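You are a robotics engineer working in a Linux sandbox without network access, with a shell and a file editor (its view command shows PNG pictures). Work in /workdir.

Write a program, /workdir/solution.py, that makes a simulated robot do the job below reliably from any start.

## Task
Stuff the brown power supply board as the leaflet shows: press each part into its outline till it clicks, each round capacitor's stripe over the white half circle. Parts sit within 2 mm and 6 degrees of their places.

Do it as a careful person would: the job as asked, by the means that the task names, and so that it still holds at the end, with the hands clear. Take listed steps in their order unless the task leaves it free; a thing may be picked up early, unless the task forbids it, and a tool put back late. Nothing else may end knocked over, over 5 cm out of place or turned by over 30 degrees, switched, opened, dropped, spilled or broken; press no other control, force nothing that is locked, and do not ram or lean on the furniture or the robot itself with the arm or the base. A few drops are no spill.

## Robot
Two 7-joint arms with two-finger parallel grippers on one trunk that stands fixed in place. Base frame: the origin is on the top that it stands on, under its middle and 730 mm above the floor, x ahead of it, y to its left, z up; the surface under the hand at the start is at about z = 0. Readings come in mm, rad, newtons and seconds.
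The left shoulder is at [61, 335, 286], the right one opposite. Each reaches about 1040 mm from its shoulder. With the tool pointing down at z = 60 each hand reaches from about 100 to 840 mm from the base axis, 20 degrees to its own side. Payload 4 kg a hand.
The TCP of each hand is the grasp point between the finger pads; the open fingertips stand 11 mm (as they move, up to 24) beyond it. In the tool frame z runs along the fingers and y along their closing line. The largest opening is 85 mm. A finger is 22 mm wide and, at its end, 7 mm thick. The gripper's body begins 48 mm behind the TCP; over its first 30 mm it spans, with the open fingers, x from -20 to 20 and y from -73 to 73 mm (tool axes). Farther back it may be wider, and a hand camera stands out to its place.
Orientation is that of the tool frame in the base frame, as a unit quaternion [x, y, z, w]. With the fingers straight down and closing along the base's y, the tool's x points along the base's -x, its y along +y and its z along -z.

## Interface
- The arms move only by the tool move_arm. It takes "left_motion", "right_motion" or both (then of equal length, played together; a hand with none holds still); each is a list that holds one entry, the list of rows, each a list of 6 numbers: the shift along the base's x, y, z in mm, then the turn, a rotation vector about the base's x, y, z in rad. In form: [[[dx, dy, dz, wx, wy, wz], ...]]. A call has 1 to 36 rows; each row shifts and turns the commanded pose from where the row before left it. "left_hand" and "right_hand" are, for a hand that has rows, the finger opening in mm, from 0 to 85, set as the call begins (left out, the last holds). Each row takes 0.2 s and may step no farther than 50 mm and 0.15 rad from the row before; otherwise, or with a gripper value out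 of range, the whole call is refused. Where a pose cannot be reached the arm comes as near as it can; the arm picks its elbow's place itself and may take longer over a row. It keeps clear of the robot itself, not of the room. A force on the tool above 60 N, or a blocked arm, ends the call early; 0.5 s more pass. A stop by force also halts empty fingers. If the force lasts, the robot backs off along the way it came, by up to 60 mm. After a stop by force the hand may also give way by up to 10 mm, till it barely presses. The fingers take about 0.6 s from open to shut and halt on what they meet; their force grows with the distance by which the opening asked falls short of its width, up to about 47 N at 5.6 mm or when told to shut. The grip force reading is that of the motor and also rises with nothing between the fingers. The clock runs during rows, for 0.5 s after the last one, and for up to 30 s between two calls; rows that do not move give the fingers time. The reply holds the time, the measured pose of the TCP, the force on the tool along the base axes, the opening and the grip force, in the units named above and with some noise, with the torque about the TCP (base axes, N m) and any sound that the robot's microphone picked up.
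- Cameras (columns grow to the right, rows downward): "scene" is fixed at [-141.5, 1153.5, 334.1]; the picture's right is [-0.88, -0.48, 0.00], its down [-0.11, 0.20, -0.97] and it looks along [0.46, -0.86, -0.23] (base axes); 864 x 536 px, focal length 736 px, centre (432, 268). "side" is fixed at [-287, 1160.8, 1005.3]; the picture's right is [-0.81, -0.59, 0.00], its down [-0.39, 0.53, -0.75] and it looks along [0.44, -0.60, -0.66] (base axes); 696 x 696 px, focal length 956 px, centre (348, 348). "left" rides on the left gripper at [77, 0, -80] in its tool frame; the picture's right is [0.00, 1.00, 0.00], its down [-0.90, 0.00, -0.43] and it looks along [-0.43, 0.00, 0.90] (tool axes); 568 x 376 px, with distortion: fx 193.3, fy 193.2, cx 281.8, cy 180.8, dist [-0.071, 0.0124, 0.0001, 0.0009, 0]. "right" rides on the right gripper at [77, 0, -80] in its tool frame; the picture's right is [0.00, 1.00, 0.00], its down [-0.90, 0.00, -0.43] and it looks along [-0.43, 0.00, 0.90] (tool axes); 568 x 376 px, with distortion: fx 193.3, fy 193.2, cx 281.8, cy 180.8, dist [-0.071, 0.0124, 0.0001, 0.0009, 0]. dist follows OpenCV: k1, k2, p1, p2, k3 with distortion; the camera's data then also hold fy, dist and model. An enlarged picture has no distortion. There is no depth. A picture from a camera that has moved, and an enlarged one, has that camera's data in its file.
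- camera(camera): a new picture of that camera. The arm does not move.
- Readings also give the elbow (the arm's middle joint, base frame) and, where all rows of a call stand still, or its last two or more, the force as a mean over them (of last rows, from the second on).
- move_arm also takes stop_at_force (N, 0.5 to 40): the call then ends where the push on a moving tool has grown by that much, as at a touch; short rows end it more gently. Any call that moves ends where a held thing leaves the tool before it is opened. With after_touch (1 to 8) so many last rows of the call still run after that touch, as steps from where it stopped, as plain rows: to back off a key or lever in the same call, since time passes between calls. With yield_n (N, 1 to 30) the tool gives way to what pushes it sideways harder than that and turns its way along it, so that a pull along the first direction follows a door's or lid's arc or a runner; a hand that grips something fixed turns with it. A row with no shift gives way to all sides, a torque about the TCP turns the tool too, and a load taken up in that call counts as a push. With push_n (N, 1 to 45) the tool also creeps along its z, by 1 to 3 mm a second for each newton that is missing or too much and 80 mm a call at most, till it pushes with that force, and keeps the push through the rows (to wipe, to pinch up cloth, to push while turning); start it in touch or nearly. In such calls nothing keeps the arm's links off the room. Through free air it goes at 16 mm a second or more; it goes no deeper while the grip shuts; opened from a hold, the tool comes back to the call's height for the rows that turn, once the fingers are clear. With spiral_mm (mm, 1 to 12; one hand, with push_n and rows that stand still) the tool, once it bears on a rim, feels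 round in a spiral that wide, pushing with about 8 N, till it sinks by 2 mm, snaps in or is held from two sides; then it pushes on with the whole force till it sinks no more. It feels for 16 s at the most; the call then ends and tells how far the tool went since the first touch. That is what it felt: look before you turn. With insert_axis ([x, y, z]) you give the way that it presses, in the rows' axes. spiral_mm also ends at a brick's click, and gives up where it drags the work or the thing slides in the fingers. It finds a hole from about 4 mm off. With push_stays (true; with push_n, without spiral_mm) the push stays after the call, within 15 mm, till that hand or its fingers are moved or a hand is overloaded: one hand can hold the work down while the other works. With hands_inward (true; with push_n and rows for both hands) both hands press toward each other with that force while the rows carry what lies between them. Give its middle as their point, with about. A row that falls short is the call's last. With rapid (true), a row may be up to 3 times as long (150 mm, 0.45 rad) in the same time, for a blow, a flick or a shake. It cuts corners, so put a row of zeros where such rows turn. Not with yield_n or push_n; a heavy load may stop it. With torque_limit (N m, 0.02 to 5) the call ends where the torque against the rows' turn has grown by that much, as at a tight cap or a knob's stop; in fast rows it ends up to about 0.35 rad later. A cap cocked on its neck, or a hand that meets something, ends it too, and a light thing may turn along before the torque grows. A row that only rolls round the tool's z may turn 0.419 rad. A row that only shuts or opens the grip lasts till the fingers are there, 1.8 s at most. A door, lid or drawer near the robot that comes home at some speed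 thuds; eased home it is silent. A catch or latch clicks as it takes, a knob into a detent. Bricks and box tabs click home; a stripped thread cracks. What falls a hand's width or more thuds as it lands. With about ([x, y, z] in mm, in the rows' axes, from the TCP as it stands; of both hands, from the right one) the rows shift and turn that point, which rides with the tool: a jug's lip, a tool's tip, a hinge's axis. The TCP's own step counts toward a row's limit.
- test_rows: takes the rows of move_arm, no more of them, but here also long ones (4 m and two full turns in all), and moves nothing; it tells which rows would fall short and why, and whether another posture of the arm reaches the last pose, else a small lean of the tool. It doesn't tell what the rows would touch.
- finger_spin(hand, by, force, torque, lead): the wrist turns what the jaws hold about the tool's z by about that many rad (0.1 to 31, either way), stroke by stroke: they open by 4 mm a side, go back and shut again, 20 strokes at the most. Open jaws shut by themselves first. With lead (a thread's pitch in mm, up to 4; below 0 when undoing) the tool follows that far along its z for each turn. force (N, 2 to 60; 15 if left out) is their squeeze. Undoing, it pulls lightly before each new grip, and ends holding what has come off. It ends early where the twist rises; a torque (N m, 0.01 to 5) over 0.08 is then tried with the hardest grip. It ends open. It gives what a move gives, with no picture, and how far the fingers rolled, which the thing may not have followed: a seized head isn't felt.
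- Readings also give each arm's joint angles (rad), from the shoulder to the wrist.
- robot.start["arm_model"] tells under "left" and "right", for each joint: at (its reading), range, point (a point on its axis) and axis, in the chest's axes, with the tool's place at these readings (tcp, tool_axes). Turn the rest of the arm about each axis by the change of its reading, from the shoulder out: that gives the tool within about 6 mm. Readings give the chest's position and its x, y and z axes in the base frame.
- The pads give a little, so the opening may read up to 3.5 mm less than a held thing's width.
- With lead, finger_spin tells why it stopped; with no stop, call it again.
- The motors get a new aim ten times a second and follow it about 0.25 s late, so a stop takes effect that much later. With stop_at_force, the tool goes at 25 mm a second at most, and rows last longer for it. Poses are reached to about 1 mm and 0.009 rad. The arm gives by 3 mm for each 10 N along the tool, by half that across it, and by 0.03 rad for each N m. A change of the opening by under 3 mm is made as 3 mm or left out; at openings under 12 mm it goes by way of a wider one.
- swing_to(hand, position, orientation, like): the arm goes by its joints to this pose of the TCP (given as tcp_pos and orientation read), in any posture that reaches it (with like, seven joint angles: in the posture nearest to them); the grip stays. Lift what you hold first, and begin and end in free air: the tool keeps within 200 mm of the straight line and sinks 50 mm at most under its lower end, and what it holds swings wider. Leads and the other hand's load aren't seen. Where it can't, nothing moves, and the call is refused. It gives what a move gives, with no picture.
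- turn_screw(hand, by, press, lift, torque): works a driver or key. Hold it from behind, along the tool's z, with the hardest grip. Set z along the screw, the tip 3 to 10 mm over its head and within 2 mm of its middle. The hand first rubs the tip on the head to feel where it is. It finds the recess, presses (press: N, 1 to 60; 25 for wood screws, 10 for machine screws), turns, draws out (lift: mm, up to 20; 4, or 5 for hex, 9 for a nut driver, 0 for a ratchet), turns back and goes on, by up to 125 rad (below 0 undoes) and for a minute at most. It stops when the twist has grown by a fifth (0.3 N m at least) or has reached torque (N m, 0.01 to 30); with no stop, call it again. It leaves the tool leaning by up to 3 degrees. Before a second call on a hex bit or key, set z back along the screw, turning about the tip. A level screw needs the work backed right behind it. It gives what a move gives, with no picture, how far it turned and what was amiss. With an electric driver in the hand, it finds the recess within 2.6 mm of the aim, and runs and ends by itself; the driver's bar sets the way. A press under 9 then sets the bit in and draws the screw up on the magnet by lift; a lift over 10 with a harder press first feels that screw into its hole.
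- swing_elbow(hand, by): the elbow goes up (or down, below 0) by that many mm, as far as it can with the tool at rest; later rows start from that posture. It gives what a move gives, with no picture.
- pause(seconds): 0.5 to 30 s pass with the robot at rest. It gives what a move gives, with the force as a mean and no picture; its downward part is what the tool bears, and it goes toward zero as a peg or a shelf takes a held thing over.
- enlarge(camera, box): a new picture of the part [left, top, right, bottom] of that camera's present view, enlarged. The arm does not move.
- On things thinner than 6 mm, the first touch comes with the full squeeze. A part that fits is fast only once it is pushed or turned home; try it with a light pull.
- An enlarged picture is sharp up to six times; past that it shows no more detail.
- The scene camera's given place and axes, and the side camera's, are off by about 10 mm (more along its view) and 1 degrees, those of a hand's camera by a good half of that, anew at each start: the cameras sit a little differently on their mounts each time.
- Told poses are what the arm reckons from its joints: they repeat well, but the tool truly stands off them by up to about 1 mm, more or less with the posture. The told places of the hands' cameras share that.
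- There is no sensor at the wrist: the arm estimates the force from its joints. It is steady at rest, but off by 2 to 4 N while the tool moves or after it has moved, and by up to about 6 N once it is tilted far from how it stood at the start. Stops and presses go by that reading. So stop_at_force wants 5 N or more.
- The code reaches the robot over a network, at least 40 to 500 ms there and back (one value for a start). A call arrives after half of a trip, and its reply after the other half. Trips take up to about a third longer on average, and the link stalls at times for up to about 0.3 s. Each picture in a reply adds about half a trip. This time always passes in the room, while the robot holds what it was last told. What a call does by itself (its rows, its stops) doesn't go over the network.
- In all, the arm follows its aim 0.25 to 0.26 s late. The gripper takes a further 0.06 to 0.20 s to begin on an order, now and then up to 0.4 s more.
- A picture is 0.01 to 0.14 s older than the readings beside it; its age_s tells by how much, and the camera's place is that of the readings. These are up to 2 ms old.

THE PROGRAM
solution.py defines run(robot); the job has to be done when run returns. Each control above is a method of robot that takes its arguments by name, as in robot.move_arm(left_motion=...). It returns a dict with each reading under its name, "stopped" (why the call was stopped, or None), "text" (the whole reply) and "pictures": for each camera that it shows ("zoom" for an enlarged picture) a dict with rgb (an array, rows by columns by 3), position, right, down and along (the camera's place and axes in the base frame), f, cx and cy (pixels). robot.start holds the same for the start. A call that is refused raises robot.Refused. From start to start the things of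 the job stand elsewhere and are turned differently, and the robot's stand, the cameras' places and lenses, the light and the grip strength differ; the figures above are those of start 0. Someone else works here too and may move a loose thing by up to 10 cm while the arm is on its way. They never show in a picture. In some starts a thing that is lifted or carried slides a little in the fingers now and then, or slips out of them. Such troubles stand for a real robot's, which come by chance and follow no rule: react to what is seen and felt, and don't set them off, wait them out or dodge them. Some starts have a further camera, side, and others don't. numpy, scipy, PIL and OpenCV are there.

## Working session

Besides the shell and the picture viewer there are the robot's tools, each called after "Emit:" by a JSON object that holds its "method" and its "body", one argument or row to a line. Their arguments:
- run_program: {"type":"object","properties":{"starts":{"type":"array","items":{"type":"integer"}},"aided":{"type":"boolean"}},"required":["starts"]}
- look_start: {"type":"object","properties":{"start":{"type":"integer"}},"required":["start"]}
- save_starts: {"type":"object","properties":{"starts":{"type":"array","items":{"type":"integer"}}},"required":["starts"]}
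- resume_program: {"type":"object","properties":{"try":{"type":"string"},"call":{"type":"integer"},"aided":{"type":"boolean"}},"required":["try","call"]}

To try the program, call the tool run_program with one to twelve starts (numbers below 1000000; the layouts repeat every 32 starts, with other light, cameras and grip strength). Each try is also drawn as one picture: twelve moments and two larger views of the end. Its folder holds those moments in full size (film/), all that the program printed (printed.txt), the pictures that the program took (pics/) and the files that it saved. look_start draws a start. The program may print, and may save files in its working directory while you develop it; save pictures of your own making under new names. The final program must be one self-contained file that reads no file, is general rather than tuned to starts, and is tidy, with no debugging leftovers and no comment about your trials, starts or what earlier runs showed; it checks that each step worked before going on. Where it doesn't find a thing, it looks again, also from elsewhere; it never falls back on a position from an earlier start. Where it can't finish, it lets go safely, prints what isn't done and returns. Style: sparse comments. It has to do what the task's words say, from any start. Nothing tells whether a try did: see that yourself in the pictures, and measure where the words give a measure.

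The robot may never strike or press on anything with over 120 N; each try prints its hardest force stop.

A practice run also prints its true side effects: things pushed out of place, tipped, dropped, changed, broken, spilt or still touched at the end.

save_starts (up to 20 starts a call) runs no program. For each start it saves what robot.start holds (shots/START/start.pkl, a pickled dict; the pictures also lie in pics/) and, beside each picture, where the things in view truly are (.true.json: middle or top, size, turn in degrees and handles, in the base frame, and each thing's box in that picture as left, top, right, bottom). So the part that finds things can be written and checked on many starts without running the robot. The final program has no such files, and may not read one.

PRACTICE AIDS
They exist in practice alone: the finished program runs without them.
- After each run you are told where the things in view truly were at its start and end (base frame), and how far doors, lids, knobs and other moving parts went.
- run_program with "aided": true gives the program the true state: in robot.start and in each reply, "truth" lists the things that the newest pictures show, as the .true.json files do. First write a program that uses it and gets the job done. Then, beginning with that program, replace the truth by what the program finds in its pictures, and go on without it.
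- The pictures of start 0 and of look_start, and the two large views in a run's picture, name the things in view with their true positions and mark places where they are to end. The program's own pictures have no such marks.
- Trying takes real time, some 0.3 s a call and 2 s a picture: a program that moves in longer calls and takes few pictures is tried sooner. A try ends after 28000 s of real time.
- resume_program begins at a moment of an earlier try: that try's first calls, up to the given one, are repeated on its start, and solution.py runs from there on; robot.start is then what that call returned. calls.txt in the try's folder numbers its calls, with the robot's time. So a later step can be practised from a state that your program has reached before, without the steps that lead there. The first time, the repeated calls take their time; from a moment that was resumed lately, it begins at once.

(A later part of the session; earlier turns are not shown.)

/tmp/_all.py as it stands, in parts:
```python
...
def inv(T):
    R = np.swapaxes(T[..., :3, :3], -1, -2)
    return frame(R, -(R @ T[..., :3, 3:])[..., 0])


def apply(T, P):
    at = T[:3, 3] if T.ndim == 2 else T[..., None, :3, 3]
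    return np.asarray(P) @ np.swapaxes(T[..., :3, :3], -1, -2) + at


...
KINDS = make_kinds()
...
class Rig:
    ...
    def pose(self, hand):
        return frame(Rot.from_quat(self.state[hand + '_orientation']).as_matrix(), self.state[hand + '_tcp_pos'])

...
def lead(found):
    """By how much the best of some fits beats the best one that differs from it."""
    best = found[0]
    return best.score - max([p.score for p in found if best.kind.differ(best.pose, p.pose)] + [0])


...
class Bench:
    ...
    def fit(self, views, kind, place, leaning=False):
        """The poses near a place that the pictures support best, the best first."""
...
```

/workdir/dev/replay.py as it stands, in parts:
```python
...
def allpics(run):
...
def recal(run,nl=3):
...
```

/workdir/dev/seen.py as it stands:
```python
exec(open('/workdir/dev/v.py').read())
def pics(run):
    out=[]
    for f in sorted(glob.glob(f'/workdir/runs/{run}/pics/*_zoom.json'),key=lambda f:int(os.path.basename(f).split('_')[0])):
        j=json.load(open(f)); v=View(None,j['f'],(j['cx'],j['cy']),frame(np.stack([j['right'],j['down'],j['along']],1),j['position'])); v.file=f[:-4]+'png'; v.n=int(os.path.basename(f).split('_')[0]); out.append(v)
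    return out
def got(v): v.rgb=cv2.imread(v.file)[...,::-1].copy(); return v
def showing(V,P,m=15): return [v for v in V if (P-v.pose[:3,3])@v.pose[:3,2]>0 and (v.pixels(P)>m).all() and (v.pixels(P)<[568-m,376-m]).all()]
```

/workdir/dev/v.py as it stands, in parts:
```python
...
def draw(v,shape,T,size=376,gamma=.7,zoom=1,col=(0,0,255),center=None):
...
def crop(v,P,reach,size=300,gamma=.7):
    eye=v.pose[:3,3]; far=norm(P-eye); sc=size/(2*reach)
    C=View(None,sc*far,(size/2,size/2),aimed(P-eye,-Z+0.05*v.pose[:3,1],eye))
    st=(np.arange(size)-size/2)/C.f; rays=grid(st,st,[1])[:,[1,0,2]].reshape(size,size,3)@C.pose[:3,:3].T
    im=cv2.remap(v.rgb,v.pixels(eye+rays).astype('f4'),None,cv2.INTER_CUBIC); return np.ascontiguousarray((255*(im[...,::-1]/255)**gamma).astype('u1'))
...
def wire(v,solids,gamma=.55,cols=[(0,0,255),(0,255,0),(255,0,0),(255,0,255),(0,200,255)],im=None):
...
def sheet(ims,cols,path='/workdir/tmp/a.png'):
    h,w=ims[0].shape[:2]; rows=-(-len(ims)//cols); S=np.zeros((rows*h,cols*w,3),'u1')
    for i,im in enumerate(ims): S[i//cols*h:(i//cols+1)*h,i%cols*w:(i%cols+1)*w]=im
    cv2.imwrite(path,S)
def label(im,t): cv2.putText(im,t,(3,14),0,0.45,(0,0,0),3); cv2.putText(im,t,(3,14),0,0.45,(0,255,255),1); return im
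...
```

View /workdir/tmp/a.png

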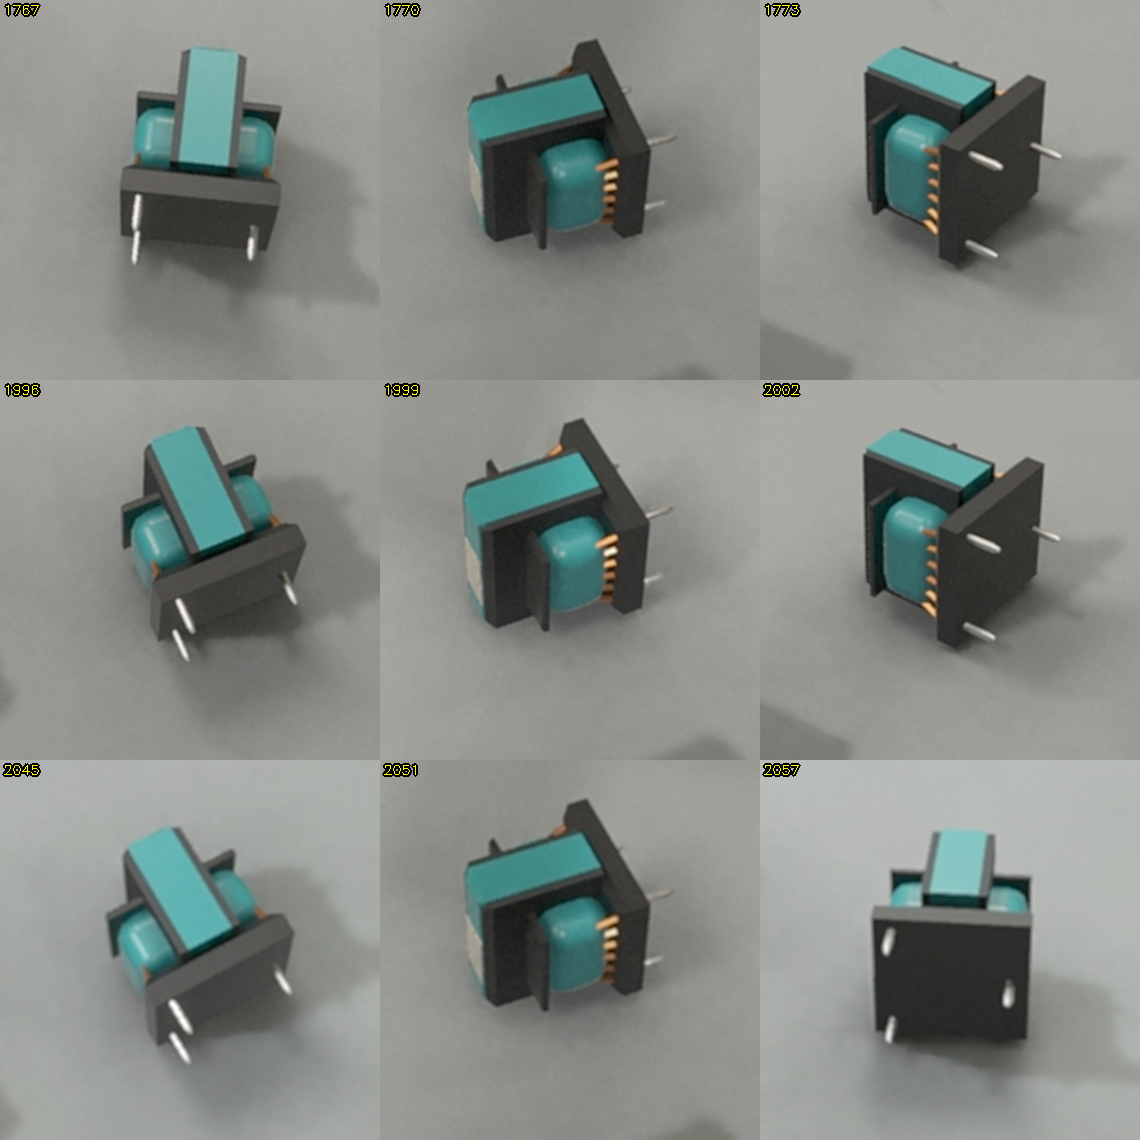

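```bash
cd /workdir && cat > tmp/t1.py <<'E'
exec(open('/workdir/dev/replay.py').read())
V,b,use=recal('046_start3545')
P=np.array([216,10,11.]); k=KINDS['teal']
ims=[]
for ns in [(1767,1770,1773),(1996,1999,2002),(2045,2051,2057)]:
    vs=[use(V[n],'right') for n in ns]
    for v in vs:
        c=v.pose[:3,3]; d=v.pose[:3,:3]@np.r_[(np.array([284,188])-v.centre)/v.f,1]; print(' aim',c+d*(11-c[2])/d[2])
    for m in (2,3):
      for lean in (0,1):
        f=b.fit(vs[:m],k,P,lean); print(ns,m,lean,'%.2f lead %.2f'%(f[0].score,lead(f)),f[0].middle,f[0].pose[2,:3])
    ims+=[draw(v,k,f[0].pose,380) for v in vs]
sheet(ims,3)
E
export OMP_NUM_THREADS=1 OPENBLAS_NUM_THREADS=1; python3 tmp/t1.py | tail -22
```

```text
leaflet [101.95 187.04  -2.39] 0.5989273
 aim [215.02   3.16  11.  ]
 aim [222.03   4.19  11.  ]
 aim [213.35  17.6   11.  ]
(1767, 1770, 1773) 2 0 0.66 lead 0.17 [214.62  12.59  17.78] [ 1.    0.   -0.05]
(1767, 1770, 1773) 2 1 0.66 lead 0.17 [214.63  12.56  17.73] [ 1.   -0.   -0.05]
(1767, 1770, 1773) 3 0 0.77 lead 0.24 [214.38  12.92  16.59] [ 1.   -0.01 -0.  ]
(1767, 1770, 1773) 3 1 0.76 lead 0.24 [214.43  12.82  16.59] [ 1.   -0.01 -0.01]
 aim [208.22  11.49  11.  ]
 aim [212.91  11.01  11.  ]
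 aim [214.12  18.48  11.  ]
(1996, 1999, 2002) 2 0 0.73 lead 0.25 [215.17  13.74  16.36] [ 1.   -0.01 -0.04]
(1996, 1999, 2002) 2 1 0.73 lead 0.25 [215.11  13.71  16.43] [ 1.   -0.01 -0.03]
(1996, 1999, 2002) 3 0 0.80 lead 0.27 [214.78  13.92  15.51] [ 1.   -0.01 -0.  ]
(1996, 1999, 2002) 3 1 0.80 lead 0.28 [214.79  13.9   15.51] [ 1.   -0.01 -0.01]
 aim [211.18   5.09  11.  ]
 aim [214.63   9.08  11.  ]
 aim [215.23  11.21  11.  ]
(2045, 2051, 2057) 2 0 0.43 lead 0.08 [214.6   11.98  15.59] [1.   0.   0.04]
(2045, 2051, 2057) 2 1 0.43 lead 0.03 [214.92  11.6   13.88] [ 1.   -0.01 -0.01]
(2045, 2051, 2057) 3 0 0.56 lead 0.23 [214.19  12.49  11.07] [ 1.   -0.   -0.01]
(2045, 2051, 2057) 3 1 0.56 lead 0.23 [214.21  12.49  11.11] [ 1.   -0.   -0.01]
```

View /workdir/tmp/a.png

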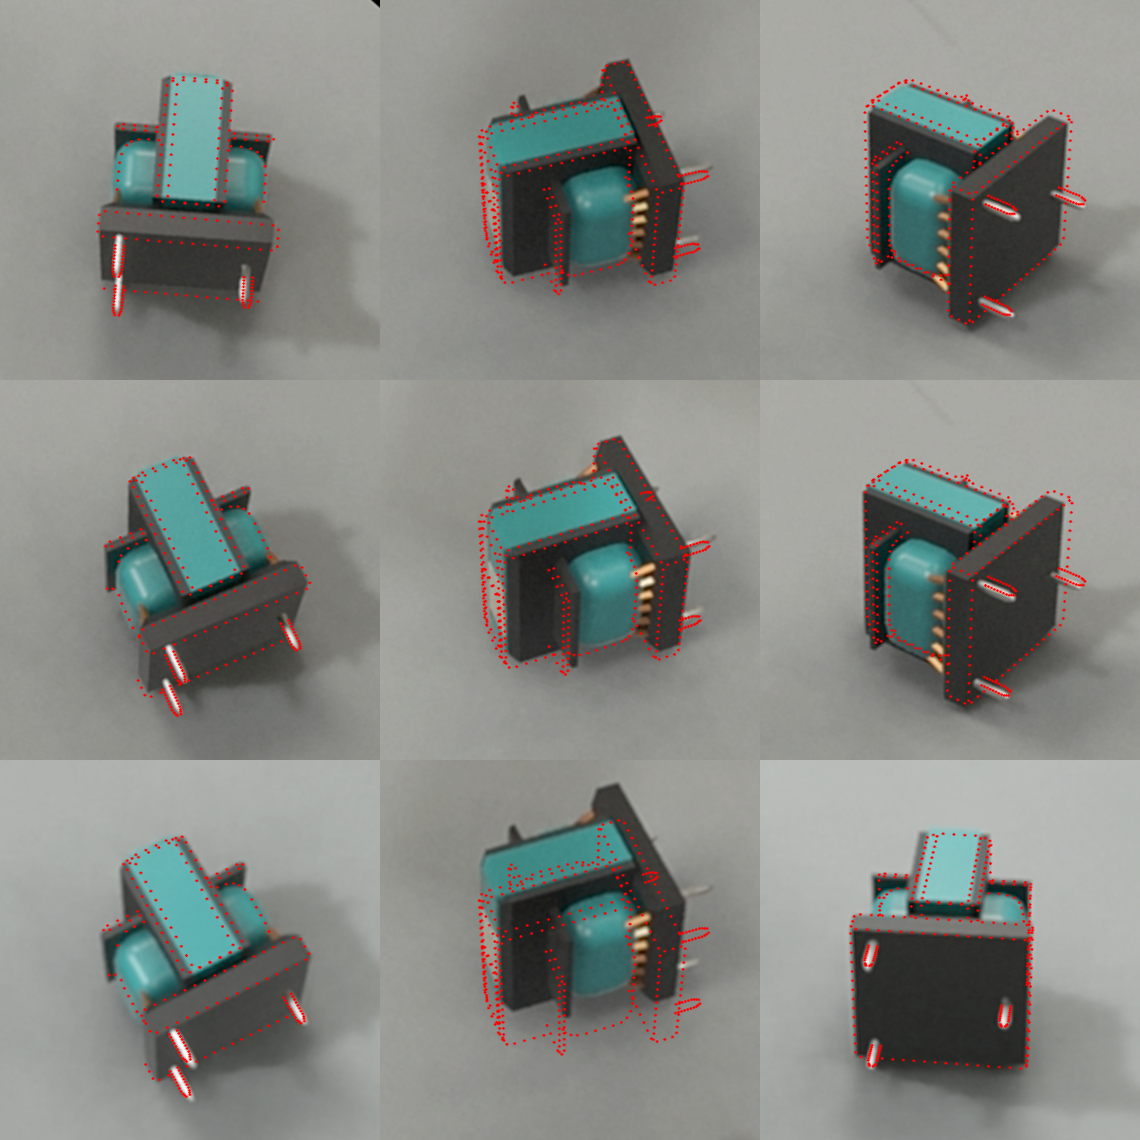

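```bash
cd /workdir && sed -i "s/vs=\[use(V\[n\],'right') for n in ns\]/vs=[use(V[n],'right' if n in (2045,2057) else 'left') for n in ns]/" tmp/t1.py && export OMP_NUM_THREADS=1 OPENBLAS_NUM_THREADS=1; python3 tmp/t1.py | tail -22; sed -n 1700,1900p runs/046_start3545/calls.txt | tr '\n' ';'
```

```text
leaflet [101.95 187.04  -2.39] 0.5989273
 aim [217.56   0.44  11.  ]
 aim [218.43   1.61  11.  ]
 aim [213.58  11.52  11.  ]
(1767, 1770, 1773) 2 0 0.81 lead 0.18 [214.79  11.92  12.12] [ 1.   -0.01 -0.  ]
(1767, 1770, 1773) 2 1 0.81 lead 0.17 [214.8   11.93  12.09] [ 1.   -0.01 -0.  ]
(1767, 1770, 1773) 3 0 0.87 lead 0.24 [214.73  11.88  12.34] [ 1.   -0.01 -0.  ]
(1767, 1770, 1773) 3 1 0.87 lead 0.24 [214.74  11.88  12.34] [ 1.   -0.01 -0.  ]
 aim [209.     7.84  11.  ]
 aim [209.32   8.42  11.  ]
 aim [214.36  12.37  11.  ]
(1996, 1999, 2002) 2 0 0.81 lead 0.21 [214.74  12.33  11.81] [ 1.   -0.01  0.01]
(1996, 1999, 2002) 2 1 0.81 lead 0.21 [214.74  12.29  11.83] [ 1.   -0.01  0.01]
(1996, 1999, 2002) 3 0 0.85 lead 0.27 [214.63  12.27  11.91] [ 1.   -0.01  0.  ]
(1996, 1999, 2002) 3 1 0.85 lead 0.27 [214.63  12.27  11.91] [ 1.   -0.01  0.  ]
 aim [211.18   5.09  11.  ]
 aim [211.05   6.49  11.  ]
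 aim [215.23  11.21  11.  ]
(2045, 2051, 2057) 2 0 0.76 lead 0.24 [214.53  12.34  12.3 ] [ 1.   -0.01 -0.01]
(2045, 2051, 2057) 2 1 0.76 lead 0.25 [214.53  12.33  12.31] [ 1.   -0.01 -0.01]
(2045, 2051, 2057) 3 0 0.82 lead 0.26 [214.56  12.37  11.76] [ 1.   -0.   -0.01]
(2045, 2051, 2057) 3 1 0.82 lead 0.26 [214.59  12.34  11.72] [ 1.   -0.   -0.01]
1700 3627.2 s pause;1701 3627.4 s enlarge;1702 3630.7 s swing_to;1703 3633.3 s swing_to;1704 3634.5 s pause;1705 3634.7 s enlarge;1706 3643.3 s swing_to;1707 3646.0 s swing_to;1708 3649.4 s swing_to;1709 3652.7 s swing_to;1710 3653.8 s pause;1711 3654.0 s enlarge;1712 3665.7 s swing_to;1713 3669.1 s swing_to;1714 3673.2 s swing_to;1715 3674.4 s pause;1716 3674.6 s enlarge;1717 3677.8 s swing_to;1718 3680.6 s swing_to;1719 3681.8 s pause;1720 3681.9 s enlarge;1721 3690.9 s swing_to;1722 3693.6 s swing_to;1723 3697.1 s swing_to;1724 3700.5 s swing_to;1725 3701.7 s pause;1726 3702.1 s enlarge;1727 3713.8 s swing_to;1728 3715.0 s pause;1729 3715.2 s enlarge;1730 3715.4 s enlarge;1731 3715.7 s enlarge;1732 3715.9 s enlarge;1733 3719.0 s swing_to;1734 3720.1 s pause;1735 3720.3 s enlarge;1736 3720.6 s enlarge;1737 3720.8 s enlarge;1738 3721.1 s enlarge;1739 3724.4 s swing_to;1740 3725.6 s pause;1741 3725.7 s enlarge;1742 3726.0 s enlarge;1743 3726.3 s enlarge;1744 3726.5 s enlarge;1745 3731.1 s swing_to;1746 3734.5 s swing_to;1747 3736.8 s swing_to;1748 3738.0 s pause;1749 3738.2 s enlarge;1750 3742.0 s swing_to;1751 3745.9 s swing_to;1752 3747.4 s swing_to;1753 3748.6 s pause;1754 3748.8 s enlarge;1755 3762.2 s swing_to;1756 3763.4 s pause;1757 3763.7 s enlarge;1758 3766.7 s swing_to;1759 3769.2 s swing_to;1760 3770.5 s pause;1761 3770.6 s enlarge;1762 3777.6 s swing_to;1763 3779.1 s swing_to;1764 3780.2 s pause;1765 3780.4 s enlarge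;1766 3789.9 s swing_to;1767 3792.3 s swing_to;1768 3793.5 s pause;1769 3793.7 s enlarge;1770 3797.3 s swing_to;1771 3800.6 s swing_to;1772 3801.7 s pause;1773 3801.9 s enlarge;1774 3808.4 s swing_to;1775 3809.9 s swing_to;1776 3811.1 s pause;1777 3811.3 s enlarge;1778 3823.2 s swing_to;1779 3826.7 s swing_to;1780 3827.9 s pause;1781 3828.1 s enlarge;1782 3830.9 s swing_to;1783 3833.3 s swing_to;1784 3834.5 s pause;1785 3834.7 s enlarge;1786 3843.0 s swing_to;1787 3845.8 s swing_to;1788 3847.0 s pause;1789 3847.2 s enlarge;1790 3856.9 s swing_to;1791 3859.4 s swing_to;1792 3860.6 s pause;1793 3860.8 s enlarge;1794 3863.7 s swing_to;1795 3866.5 s swing_to;1796 3869.9 s swing_to;1797 3871.1 s pause;1798 3871.3 s enlarge;1799 3879.4 s swing_to;1800 3880.7 s pause;1801 3880.9 s enlarge;1802 3896.5 s swing_to;1803 3897.6 s pause;1804 3897.8 s enlarge;1805 3900.5 s swing_to;1806 3902.9 s swing_to;1807 3904.1 s pause;1808 3904.2 s enlarge;1809 3910.6 s swing_to;1810 3912.7 s swing_to;1811 3913.9 s pause;1812 3914.0 s enlarge;1813 3924.9 s swing_to;1814 3926.0 s pause;1815 3926.2 s enlarge;1816 3926.5 s enlarge;1817 3926.7 s enlarge;1818 3927.0 s enlarge;1819 3929.8 s swing_to;1820 3931.0 s pause;1821 3931.2 s enlarge;1822 3931.4 s enlarge;1823 3931.7 s enlarge;1824 3932.0 s enlarge;1825 3934.4 s swing_to;1826 3935.6 s pause;1827 3935.8 s enlarge;1828 3936.0 s enlarge;1829 3936.3 s enlarge;1830 3936.6 s enlarge;1831 3941.1 s swing_to;1832 3942.3 s pause;1833 3942.4 s enlarge;1834 3942.7 s enlarge;1835 3943.0 s enlarge;1836 3943.3 s enlarge;1837 3947.0 s swing_to;1838 3948.2 s pause;1839 3948.3 s enlarge;1840 3948.6 s enlarge;1841 3948.9 s enlarge;1842 3949.1 s enlarge;1843 3953.8 s swing_to;1844 3955.0 s pause;1845 3955.2 s enlarge;1846 3958.1 s swing_to;1847 3960.9 s swing_to;1848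 3962.0 s pause;1849 3962.2 s enlarge;1850 3969.4 s swing_to;1851 3970.9 s swing_to;1852 3972.1 s pause;1853 3972.2 s enlarge;1854 3982.7 s swing_to;1855 3985.1 s swing_to;1856 3986.3 s pause;1857 3986.5 s enlarge;1858 3989.7 s swing_to;1859 3992.5 s swing_to;1860 3993.7 s pause;1861 3993.8 s enlarge;1862 4000.7 s swing_to;1863 4002.7 s swing_to;1864 4003.9 s pause;1865 4004.1 s enlarge;1866 4014.8 s swing_to;1867 4016.0 s pause;1868 4016.2 s enlarge;1869 4016.4 s enlarge;1870 4016.7 s enlarge;1871 4016.9 s enlarge;1872 4019.7 s swing_to;1873 4020.9 s pause;1874 4021.2 s enlarge;1875 4021.5 s enlarge;1876 4021.8 s enlarge;1877 4022.0 s enlarge;1878 4026.2 s swing_to;1879 4027.3 s pause;1880 4027.5 s enlarge;1881 4027.7 s enlarge;1882 4028.0 s enlarge;1883 4028.3 s enlarge;1884 4031.4 s swing_to;1885 4035.9 s swing_to;1886 4037.1 s pause;1887 4037.3 s enlarge;1888 4037.6 s enlarge;1889 4037.8 s enlarge;1890 4038.1 s enlarge;1891 4042.2 s swing_to;1892 4043.4 s pause;1893 4043.6 s enlarge;1894 4043.8 s enlarge;1895 4044.1 s enlarge;1896 4044.3 s enlarge;1897 4047.9 s swing_to;1898 4049.1 s pause;1899 4049.2 s enlarge;1900 4049.5 s enlarge;
```

```bash
cd /workdir && cat > tmp/t2.py <<'E'
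exec(open('/workdir/dev/replay.py').read())
run=sys.argv[1]
V=[v for v in allpics(run) if v.cam=='zoom']
C=[l.split() for l in open(f'runs/{run}/calls.txt') if l[0].isdigit()]
E=[c for c in C if c[3]=='enlarge']; print(len(V),len(E))
last=0
for v,c in zip(V,E):
    if v.n>=int(sys.argv[2]):
        e=v.pose[:3,3]; d=v.pose[:3,:3]@np.r_[(np.array([284,188])-v.centre)/v.f,1]
        k=int(c[0])
        if e[2]<380 or k-last>1: print(v.n,c[0],c[1],''.join(x[3][0] for x in C[last:k-1]),int(v.f),e.round(),(e+d*(11-e[2])/d[2]).round()[:2])
    last=int(c[0])
E
python3 tmp/t2.py 046_start3545 1690 | head -150
```

```text
639 639
1691 1615 3385.9 ssp 804 [436. 218. 119.] [360. 351.]
1695 1619 3399.3 ssp 811 [420. 317. 177.] [360. 318.]
1699 1623 3404.5 ssp 814 [369. 423. 153.] [368. 314.]
1702 1626 3416.4 sp 811 [490. 404. 118.] [358. 327.]
1706 1630 3434.3 ssp 811 [368. 277. 186.] [367. 276.]
1710 1634 3449.2 ssp 811 [365. 129. 114.] [365. 275.]
1713 1637 3459.3 sp 814 [458. 210. 170.] [349. 273.]
1716 1640 3469.9 sp 814 [413. 166. 177.] [361. 198.]
1721 1645 3480.9 sssp 811 [366. 299. 152.] [366. 190.]
1725 1649 3493.5 ssp 811 [371. 371. 186.] [369. 372.]
1729 1653 3503.6 ssp 814 [486. 442. 118.] [357. 367.]
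1733 1657 3513.9 ssp 814 [439. 254. 127.] [358. 395.]
1737 1661 3529.8 ssp 811 [368. 172. 187.] [366. 172.]
1741 1665 3538.4 ssp 811 [454. 228. 152.] [359. 172.]
1744 1668 3546.8 sp 811 [458. 130. 165.] [354. 190.]
1748 1671 3558.2 sp 710 [345. -32. 390.] [ 414. -132.]
1755 1678 3569.6 ssp 814 [221. 127. 187.] [220. 126.]
1759 1682 3580.2 ssp 814 [292.   9. 117.] [215. 138.]
1763 1686 3590.0 ssp 811 [349. 130. 116.] [203. 129.]
1767 1690 3602.5 ssp 814 [266. -24. 178.] [214.   6.]
1770 1693 3607.2 sp 805 [131. -50. 154.] [225.   5.]
1773 1696 3612.8 sp 811 [ 215. -126.  116.] [214.  22.]
1778 1701 3627.4 sssp 811 [294. 126. 187.] [293. 125.]
1782 1705 3634.7 ssp 811 [363.   2. 113.] [289. 130.]
1788 1711 3654.0 ssssp 811 [226.  11. 121.] [304. 147.]
1793 1716 3674.6 sssp 814 [264. 127. 187.] [263. 126.]
1797 1720 3681.9 ssp 811 [333.   3. 113.] [260. 131.]
1803 1726 3702.1 ssssp 814 [202.  12. 120.] [278. 146.]
1806 1729 3715.2 sp 708 [184.  27. 390.] [132. -84.]
1812 1735 3720.3 sp 708 [499.  51. 389.] [570. -51.]
1818 1741 3725.7 sp 709 [ 239. -245.  390.] [ 186. -357.]
1826 1749 3738.2 sssp 811 [ 621. -155.  187.] [ 619. -155.]
1832 1754 3748.8 sssp 804 [ 497. -226.  113.] [ 624. -154.]
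1835 1757 3763.7 sp 811 [369. 252. 186.] [367. 250.]
1839 1761 3770.6 ssp 814 [469. 251. 152.] [360. 249.]
1843 1765 3780.4 ssp 811 [421. 157. 160.] [362. 255.]
1847 1769 3793.7 ssp 804 [368. 148. 186.] [367. 147.]
1851 1773 3801.9 ssp 811 [467. 145. 153.] [357. 144.]
1855 1777 3811.3 ssp 814 [416.  51. 158.] [359. 149.]
1859 1781 3828.1 ssp 804 [368. 184. 186.] [368. 182.]
1863 1785 3834.7 ssp 814 [469. 184. 152.] [360. 182.]
1867 1789 3847.2 ssp 814 [417. 268. 160.] [359. 168.]
1871 1793 3860.8 ssp 811 [443. -53. 186.] [443. -54.]
1876 1798 3871.3 sssp 811 [ 445. -201.  113.] [446. -54.]
1879 1801 3880.9 sp 805 [ 544. -113.  148.] [450. -59.]
1882 1804 3897.8 sp 811 [368. 228. 186.] [366. 228.]
1886 1808 3904.2 ssp 805 [368.  84. 117.] [367. 233.]
1890 1812 3914.0 ssp 805 [453. 274. 181.] [340. 207.]
1893 1815 3926.2 sp 708 [254. 240. 390.] [364. 187.]
1899 1821 3931.2 sp 710 [ 502. -260.  391.] [ 488. -141.]
1905 1827 3935.8 sp 708 [424. 263. 390.] [535. 210.]
1911 1833 3942.4 sp 708 [166. 537. 390.] [277. 485.]
1918 1839 3948.3 sp 708 [487. 566. 390.] [599. 511.]
1924 1845 3955.2 sp 814 [368. 356. 186.] [369. 354.]
1928 1849 3962.2 ssp 804 [469. 355. 152.] [360. 353.]
1932 1853 3972.2 ssp 814 [419. 253. 159.] [361. 352.]
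1936 1857 3986.5 ssp 811 [437. 535. 186.] [439. 535.]
1940 1861 3993.8 ssp 804 [443. 674. 117.] [444. 524.]
1944 1865 4004.1 ssp 811 [545. 539. 142.] [444. 539.]
1947 1868 4016.2 sp 708 [238.  44. 391.] [115.  31.]
1953 1874 4021.2 sp 709 [525.  -1. 391.] [413.  47.]
1959 1880 4027.5 sp 709 [ 143. -204.  391.] [  46. -275.]
1966 1887 4037.3 ssp 709 [167. 272. 391.] [ 45. 258.]
1972 1893 4043.6 sp 709 [ 511. -252.  392.] [ 560. -140.]
1978 1899 4049.2 sp 709 [449. 268. 389.] [550. 338.]
1984 1905 4055.4 sp 710 [176. 497. 390.] [106. 599.]
1990 1911 4060.6 sp 710 [516. 570. 390.] [506. 692.]
1996 1917 4070.3 sp 831 [239. -37. 177.] [209.  14.]
1999 1920 4074.6 sp 834 [122. -43. 154.] [216.  12.]
2002 1923 4080.9 sp 834 [ 216. -126.  116.] [215.  23.]
2007 1928 4091.7 sssp 805 [ 422. -332.  186.] [ 421. -333.]
2013 1934 4104.8 ssssp 811 [ 546. -267.  114.] [ 419. -339.]
2017 1938 4116.4 ssp 811 [ 352. -217.  112.] [ 424. -344.]
2021 1942 4136.7 ssp 1112 [ 422. -396.  252.] [ 423. -396.]
2025 1946 4150.7 ssp 811 [ 423. -255.  112.] [ 422. -402.]
2030 1950 4162.7 ssp 1112 [ 544. -328.  199.] [ 415. -400.]
2034 1954 4175.6 ssp 1100 [ 494. -416.  238.] [ 421. -457.]
2038 1958 4182.1 ssp 1095 [ 425. -259.  150.] [ 425. -460.]
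2042 1962 4196.6 ssp 1100 [ 459. -519.  233.] [ 419. -447.]
2045 1965 4210.7 sp 658 [240. -44. 177.] [210.   8.]
2051 1971 4227.5 ssssp 664 [124. -46. 154.] [218.  10.]
2057 1977 4248.2 ssssp 658 [338. -60. 114.] [211.  13.]
2061 1981 4266.5 ssp 652 [ 418. -329.  187.] [ 418. -329.]
2065 1985 4273.2 ssp 660 [ 542. -259.  114.] [ 416. -330.]
2069 1989 4287.0 ssp 660 [ 447. -387.  170.] [ 419. -337.]
2073 1993 4301.4 ssp 895 [ 426. -390.  252.] [ 426. -390.]
2077 1997 4314.5 ssp 660 [ 428. -248.  113.] [ 427. -394.]
2080 2000 4326.3 sp 898 [ 351. -270.  195.] [ 423. -397.]
2083 2003 4341.0 sp 898 [ 427. -368.  238.] [ 427. -452.]
2087 2007 4355.0 ssp 895 [ 427. -530.  238.] [ 427. -447.]
2090 2010 4366.8 sp 898 [ 499. -455.  238.] [ 417. -454.]
2094 2013 4386.2 sp 814 [369. 307. 186.] [367. 307.]
2099 2018 4403.5 sssp 814 [364. 159. 113.] [364. 306.]
2103 2022 4419.5 ssp 814 [456. 242. 166.] [354. 300.]
2107 2026 4437.0 ssp 811 [369. 253. 186.] [367. 252.]
2111 2030 4443.8 ssp 811 [470. 254. 152.] [360. 252.]
2115 2034 4453.4 ssp 811 [421. 154. 160.] [361. 253.]
2119 2038 4467.2 ssp 811 [443. 500. 186.] [444. 498.]
2123 2042 4475.1 ssp 811 [443. 633. 117.] [444. 484.]
2126 2045 4484.0 sp 805 [538. 543. 167.] [434. 482.]
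2129 2048 4496.7 sp 710 [165.  26. 392.] [54. 76.]
2135 2054 4501.7 sp 709 [494.  37. 391.] [421. 136.]
2141 2060 4508.1 sp 708 [ 208. -281.  391.] [ 135. -182.]
2147 2066 4516.0 sp 709 [171. 234. 390.] [181. 112.]
2153 2072 4521.8 sp 709 [ 488. -197.  391.] [416. -98.]
2159 2078 4526.6 sp 709 [425. 312. 390.] [495. 210.]
2165 2084 4533.1 sp 710 [136. 526. 390.] [259. 536.]
2171 2090 4539.9 sp 710 [533. 491. 390.] [643. 438.]
2178 2097 4555.9 ssp 811 [ 419. -337.  187.] [ 419. -336.]
2182 2101 4563.4 ssp 811 [ 543. -266.  113.] [ 417. -337.]
2186 2105 4576.2 ssp 811 [ 355. -215.  110.] [ 425. -338.]
2189 2108 4585.7 sp 814 [412. 264. 178.] [360. 292.]
2193 2112 4594.4 ssp 814 [412. 376. 154.] [358. 280.]
2197 2116 4605.3 ssp 811 [364. 167. 133.] [364. 338.]
2202 2120 4616.7 ssp 804 [390. 332. 178.] [361. 384.]
2206 2124 4622.9 ssp 811 [483. 452. 116.] [355. 376.]
2210 2128 4632.4 ssp 814 [368. 512. 132.] [368. 341.]
2214 2132 4646.2 ssp 811 [368. 345. 186.] [367. 344.]
2218 2136 4653.2 ssp 811 [469. 345. 151.] [359. 344.]
2222 2140 4661.4 ssp 811 [420. 252. 159.] [362. 351.]
2225 2143 4673.1 sp 708 [155. -11. 390.] [ 164. -133.]
2233 2151 4684.7 sssp 710 [442. -24. 390.] [ 512. -124.]
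2239 2157 4690.4 sp 709 [ 186. -193.  390.] [ 134. -303.]
2245 2163 4697.1 sp 709 [248. 279. 390.] [257. 156.]
2251 2169 4702.1 sp 708 [ 534. -233.  392.] [ 585. -119.]
2257 2175 4707.1 sp 709 [471. 268. 390.] [539. 168.]
2263 2181 4713.3 sp 710 [214. 574. 390.] [324. 522.]
2269 2187 4719.2 sp 709 [519. 528. 391.] [631. 474.]
2275 2193 4732.6 sp 1112 [ 421. -397.  252.] [ 422. -396.]
2279 2197 4745.6 ssp 817 [ 423. -254.  113.] [ 422. -401.]
2283 2201 4758.8 ssp 814 [ 540. -326.  111.] [ 416. -397.]
2288 2206 4777.1 sssp 814 [ 484. -360.  151.] [ 428. -455.]
2292 2210 4785.2 ssp 1112 [ 500. -493.  238.] [ 428. -450.]
2296 2214 4796.0 ssp 1095 [ 417. -539.  235.] [ 418. -456.]
2300 2218 4810.0 ssp 811 [ 423. -337.  187.] [ 423. -337.]
2304 2222 4818.6 ssp 814 [ 546. -266.  114.] [ 419. -338.]
2308 2226 4832.2 ssp 811 [ 352. -216.  108.] [ 421. -337.]
2312 2230 4847.1 ssp 814 [114.  23. 177.] [60. -7.]
2319 2236 4861.4 ssssp 811 [  64. -108.  153.] [63.  1.]
2324 2241 4879.7 sssp 811 [235. 127. 187.] [234. 126.]
2328 2245 4890.1 ssp 814 [306.   9. 117.] [230. 138.]
2332 2249 4901.2 ssp 811 [193.  50. 159.] [250. 149.]
2336 2253 4916.1 ssp 811 [ 442. -111.  187.] [ 442. -112.]
2343 2260 4929.0 sssssp 805 [ 516. -240.  114.] [ 443. -113.]
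2346 2263 4939.2 sp 814 [ 392. -214.  146.] [ 445. -123.]
```

```bash
cd /workdir && cat > tmp/t1.py <<'E'
exec(open('/workdir/dev/replay.py').read())
V,b,use=recal('046_start3545')
print(b.board, [p.pose[:3,3] for p in b.pads], apply(inv(b.plane),[215,12,11]))
ims=[]
for n,h in [(1748,'right'),(1749,'right'),(1750,'right'),(1751,'right'),(1947,'left'),(1948,'left')]:
    v=use(V[n],h); ims.append(label(wire(v,b.pads+b.bounds[1:2]+b.fixture[:1],gamma=.8),str(n)))
sheet(ims,2)
E
export OMP_NUM_THREADS=1 OPENBLAS_NUM_THREADS=1; python3 tmp/t1.py | tail -8
```

```text
adjust [127, 143, 93, 59, 54, 57] rms 0.09172580077340109 [ 8.21 -1.22 -8.92 -0.05 -0.26  0.63  3.09 -0.7  -8.93 -0.4   0.7  -0.02 -0.49  0.2   0.04 -0.02  0.06 -0.05] [0.53 0.4  0.21 0.01 0.05 0.04]
pad [377.5   33.25   0.  ] 138.0 268.5 0.034847685789251674
pad [-224.75   34.75    0.  ] 136.4999999999999 268.5 0.034847685789251674
leaflet [101.95 187.04  -2.39] 0.5989273
[[ -0.     1.     0.   271.34]
 [ -1.    -0.     0.   260.16]
 [  0.    -0.     1.    30.34]
 [  0.     0.     0.     1.  ]] [array([ 304.36, -117.36,    6.5 ]), array([ 304.36, -117.36,    3.  ]), array([306.22, 484.88,   6.5 ]), array([306.22, 484.88,   3.  ])] [248.19 -56.19  11.  ]
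```

View /workdir/tmp/a.png

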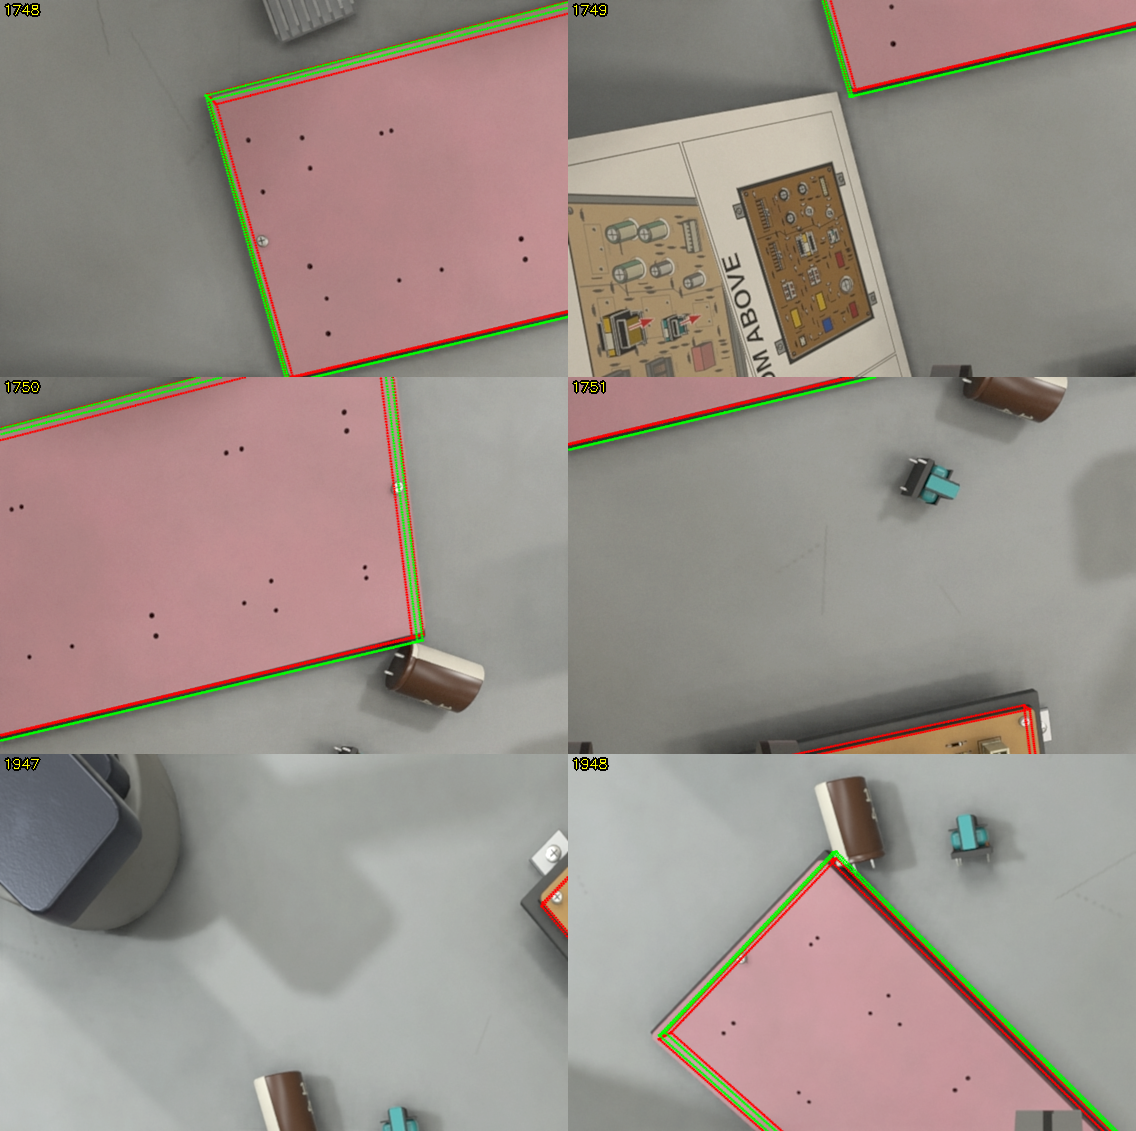

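```bash
cd /workdir && cat > tmp/t1.py <<'E'
exec(open('/workdir/dev/replay.py').read())
V,b,use=recal('046_start3545')
P=np.array([215,-5,11.])
S=[v for v in showing([v for v in V.values() if v.cam=='zoom'],P,30)]
print([v.n for v in S])
S=S[:20]
sheet([label(crop(use(v,'right'),P,60,280),str(v.n)) for v in S],4)
E
export OMP_NUM_THREADS=1 OPENBLAS_NUM_THREADS=1; python3 tmp/t1.py | tail -1
```

```text
[55, 81, 233, 249, 254, 257, 346, 485, 491, 634, 640, 828, 834, 842, 1201, 1211, 1217, 1223, 1233, 1300, 1310, 1368, 1378, 1455, 1519, 1522, 1530, 1561, 1563, 1640, 1751, 1767, 1770, 1773, 1807, 1948, 1962, 1996, 1999, 2002, 2045, 2051, 2057, 2132, 2147, 2226, 2242]
```

View /workdir/tmp/a.png

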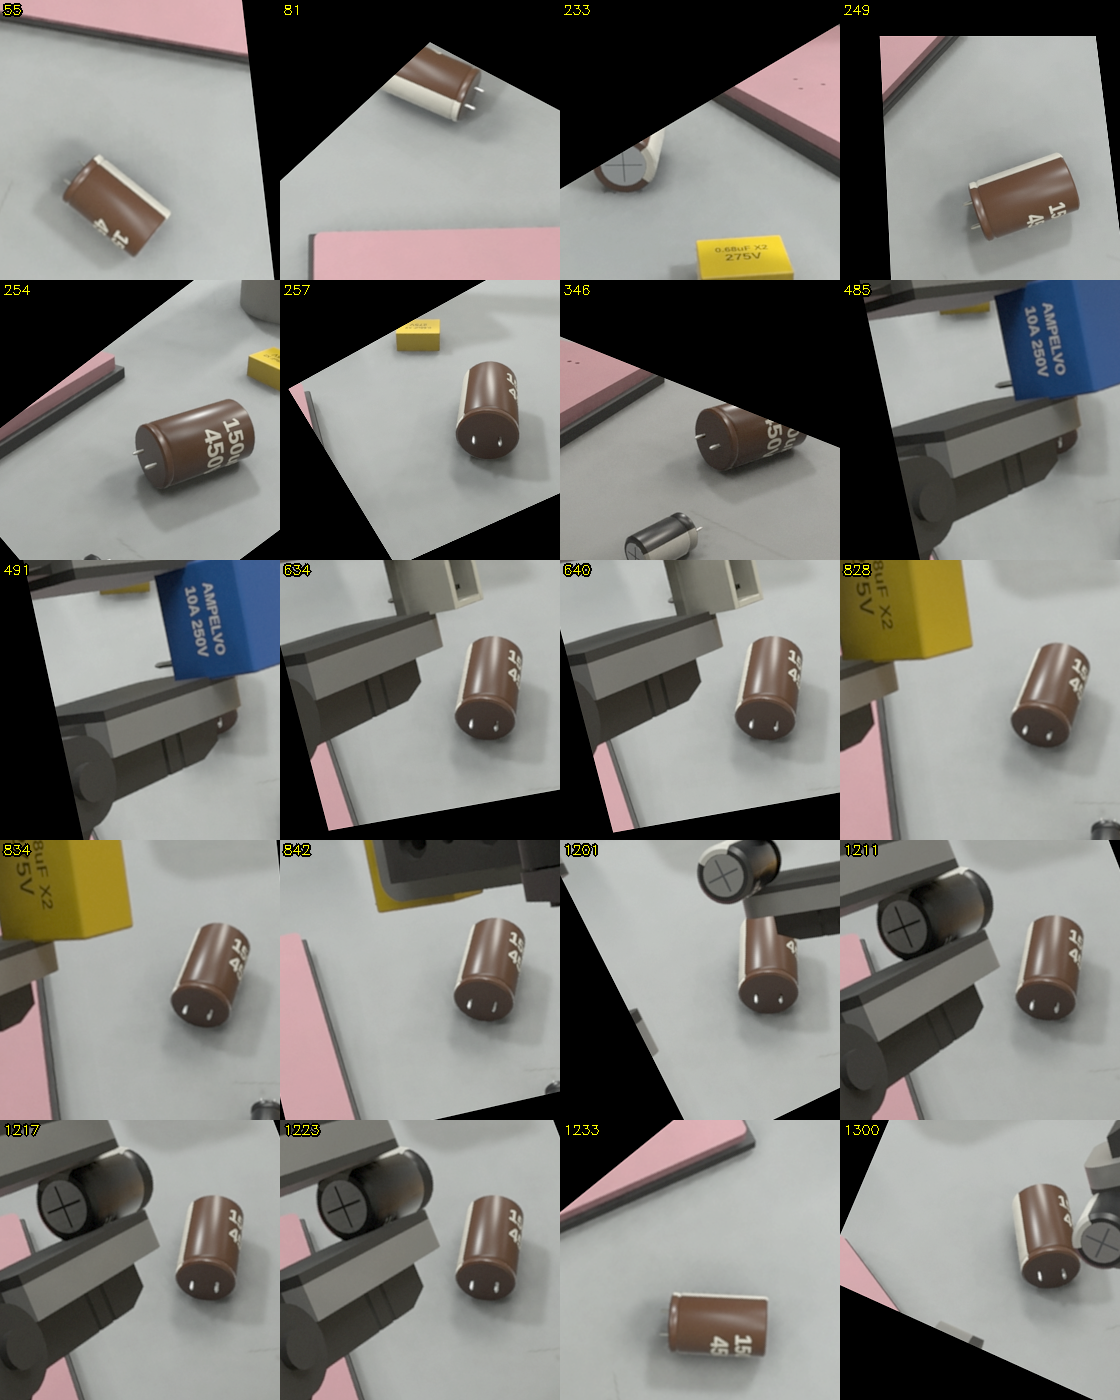

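```bash
cd /workdir && python3 tmp/t2.py 046_start3201 0 | tail -175 | head -90
```

```text
1042 974 2001.5  727 [ 345. -117.  183.] [ 209. 3256.]
1050 982 2017.2 mmmmmmm 997 [ 380. -163.  223.] [189. 661.]
1051 983 2017.5  739 [458.  53. 191.] [-815. -289.]
1053 985 2022.5 s 740 [343. 207. 205.] [173. 306.]
1059 991 2036.2 mmmmm 740 [343. 207. 136.] [232. 271.]
1065 997 2044.3 mmmmm 910 [343. 207. 198.] [248. 263.]
1070 1002 2055.8 mssp 773 [505. 129. 174.] [435. 167.]
1080 1011 2082.2 mmmmmssp 853 [274.  19. 345.] [395.  18.]
1081 1012 2082.5  556 [383.  10. 281.] [266.   9.]
1086 1017 2093.3 mssp 899 [500. 103. 219.] [-233. -269.]
1087 1018 2093.7  562 [383.  10. 281.] [264.   9.]
1095 1026 2109.0 mmmmmmm 816 [386. -29. 340.] [289.  49.]
1096 1027 2109.4  623 [458.  49. 187.] [-1312.  -392.]
1099 1030 2115.2 ss 628 [375. 263. 214.] [377. 426.]
1110 1041 2138.3 mmmmmmmmmm 825 [376. 262. 213.] [377. 357.]
1115 1046 2146.2 mssp 806 [401. 381. 176.] [475. 399.]
1126 1057 2174.2 mmmmmssssp 858 [222.   1. 324.] [469.   4.]
1127 1058 2174.6  590 [416.  43. 251.] [171. -75.]
1132 1063 2183.8 mssp 905 [480. -69. 291.] [156.  82.]
1133 1064 2184.1  587 [416.  43. 251.] [169. -75.]
1142 1072 2199.6 mmmmmmm 855 [441. 100. 283.] [ 189. -134.]
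1143 1073 2200.0  624 [437. -17. 258.] [171.  16.]
1147 1077 2217.1 sss 625 [386. 335. 232.] [262. 331.]
1151 1081 2227.4 ssp 853 [332. 192. 136.] [ 348. 1667.]
1152 1082 2227.7  625 [396.  46. 260.] [228. -56.]
1155 1085 2237.3 ss 642 [393. 333. 231.] [256. 331.]
1164 1094 2252.2 mmmmmmmm 807 [394. 334. 219.] [308. 333.]
1168 1098 2262.6 msp 643 [ 390. -104.  190.] [ 360. -186.]
1177 1107 2281.8 mmmmmssp 691 [333. 193. 148.] [ 353. 1827.]
1178 1108 2282.1  453 [331.  85. 260.] [ 332. -142.]
1181 1111 2291.2 ss 458 [324. 363. 214.] [327. 179.]
1195 1124 2317.3 mmmmmmmmmmmm 636 [324. 364. 210.] [327. 261.]
1204 1133 2334.9 mmsssssp 835 [595. -92. 176.] [517. -64.]
1213 1142 2357.1 mmmmmssp 875 [273.   0. 352.] [398.   0.]
1214 1143 2357.4  614 [381.   9. 282.] [265.  -1.]
1220 1149 2374.9 msssp 936 [ 381. -162.  275.] [282. 260.]
1221 1150 2375.3  608 [381.   9. 282.] [263.  -3.]
1229 1158 2391.0 mmmmmmm 876 [385.  48. 340.] [287. -39.]
1230 1159 2391.3  649 [ 339. -111.  243.] [358. 254.]
1234 1163 2406.7 sss 645 [269. 367. 219.] [272. 200.]
1245 1173 2444.3 mmmmmmssp 875 [423. 168. 139.] [1273. 1622.]
1246 1174 2444.7  645 [330.  86. 261.] [ 334. -108.]
1249 1177 2453.1 ss 648 [271. 368. 219.] [270. 200.]
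1261 1189 2484.1 mmmmmmmmmmm 841 [271. 367. 215.] [272. 270.]
1267 1195 2498.6 msssp 714 [355.  29. 179.] [257.  39.]
1276 1204 2520.8 mmmmmssp 728 [225.  -7. 326.] [470.  -5.]
1277 1205 2521.2  544 [344. 123. 199.] [ 334. -892.]
1282 1210 2534.2 mssp 746 [ 410. -186.  207.] [-21. 983.]
1283 1211 2534.5  543 [344. 123. 199.] [ 342. -889.]
1291 1219 2550.4 mmmmmmm 753 [382. 165. 241.] [ 249. -429.]
1292 1220 2550.8  504 [ 366. -134.  176.] [ 1771. -8770.]
1297 1224 2566.3 sss 504 [272. 429. 236.] [273. 294.]
1301 1228 2575.8 ssp 726 [423. 168. 144.] [1309. 1691.]
1302 1229 2576.1  504 [330.  86. 260.] [ 334. -122.]
1306 1233 2586.2 ssp 721 [334. 193. 140.] [ 354. 1647.]
1307 1234 2586.6  504 [330.  86. 260.] [ 334. -122.]
1309 1236 2590.0 p 726 [334. 193. 140.] [ 351. 1627.]
1310 1237 2590.4  504 [330.  86. 260.] [ 334. -122.]
1314 1241 2603.1 ssp 721 [484.  99. 207.] [-121. -253.]
1315 1242 2603.4  504 [330.  86. 260.] [ 334. -122.]
1325 1252 2624.5 ssmmmmmsp 684 [421.  66. 216.] [422.  66.]
1329 1256 2630.5 ssp 687 [555. -12. 135.] [404.  74.]
1332 1259 2637.7 sp 691 [496. 199. 117.] [420.  72.]
1336 1263 2649.2 ssp 710 [380. 112. 408.] [267. 168.]
1342 1269 2654.8 sp 656 [426.  67. 204.] [426.  67.]
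1346 1273 2661.3 ssp 656 [499. -69. 122.] [420.  67.]
1349 1276 2674.6 sp 656 [496. 199. 117.] [422.  71.]
1356 1282 2698.5 msssp 678 [434. 117. 188.] [421.  64.]
1365 1291 2716.6 mmmmmssp 721 [423. 168. 150.] [1334. 1738.]
1366 1292 2717.0  485 [330.  86. 260.] [ 333. -136.]
1370 1296 2724.8 ssp 726 [483.  99. 212.] [-146. -269.]
1371 1297 2725.1  485 [330.  86. 260.] [ 333. -136.]
1375 1301 2738.1 ssp 824 [332. 218. 146.] [ 351. 1832.]
1376 1302 2738.5  485 [330.  86. 260.] [ 333. -136.]
1379 1305 2748.0 sp 824 [436. 189. 147.] [1315. 1693.]
1380 1306 2748.3  485 [330.  86. 260.] [ 333. -136.]
1389 1315 2768.6 ssmmmmsp 684 [422.  66. 216.] [422.  66.]
1393 1319 2774.5 ssp 684 [555. -13. 135.] [404.  75.]
1396 1322 2782.1 sp 687 [418. -87. 119.] [418.  68.]
1401 1327 2797.9 mssp 681 [434. 118. 188.] [421.  65.]
1410 1336 2813.9 mmmmmmsp 691 [421.  67. 201.] [423.  66.]
1414 1340 2820.5 ssp 691 [496. -67. 120.] [419.  66.]
1419 1345 2833.2 sssp 691 [495. 199. 118.] [420.  71.]
1427 1352 2850.3 mmsssp 680 [453. 104. 189.] [417.  66.]
1433 1358 2858.1 mmmsp 691 [419.  66. 201.] [419.  67.]
1437 1362 2864.5 ssp 691 [496. -66. 121.] [418.  70.]
1441 1366 2873.6 msp 709 [453.  48. 408.] [509. 160.]
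1447 1372 2879.3 sp 660 [420.  68. 204.] [421.  67.]
1451 1376 2885.9 ssp 658 [499. -66. 124.] [419.  73.]
1456 1381 2906.3 sssp 658 [302.  78. 157.] [413.  78.]
```

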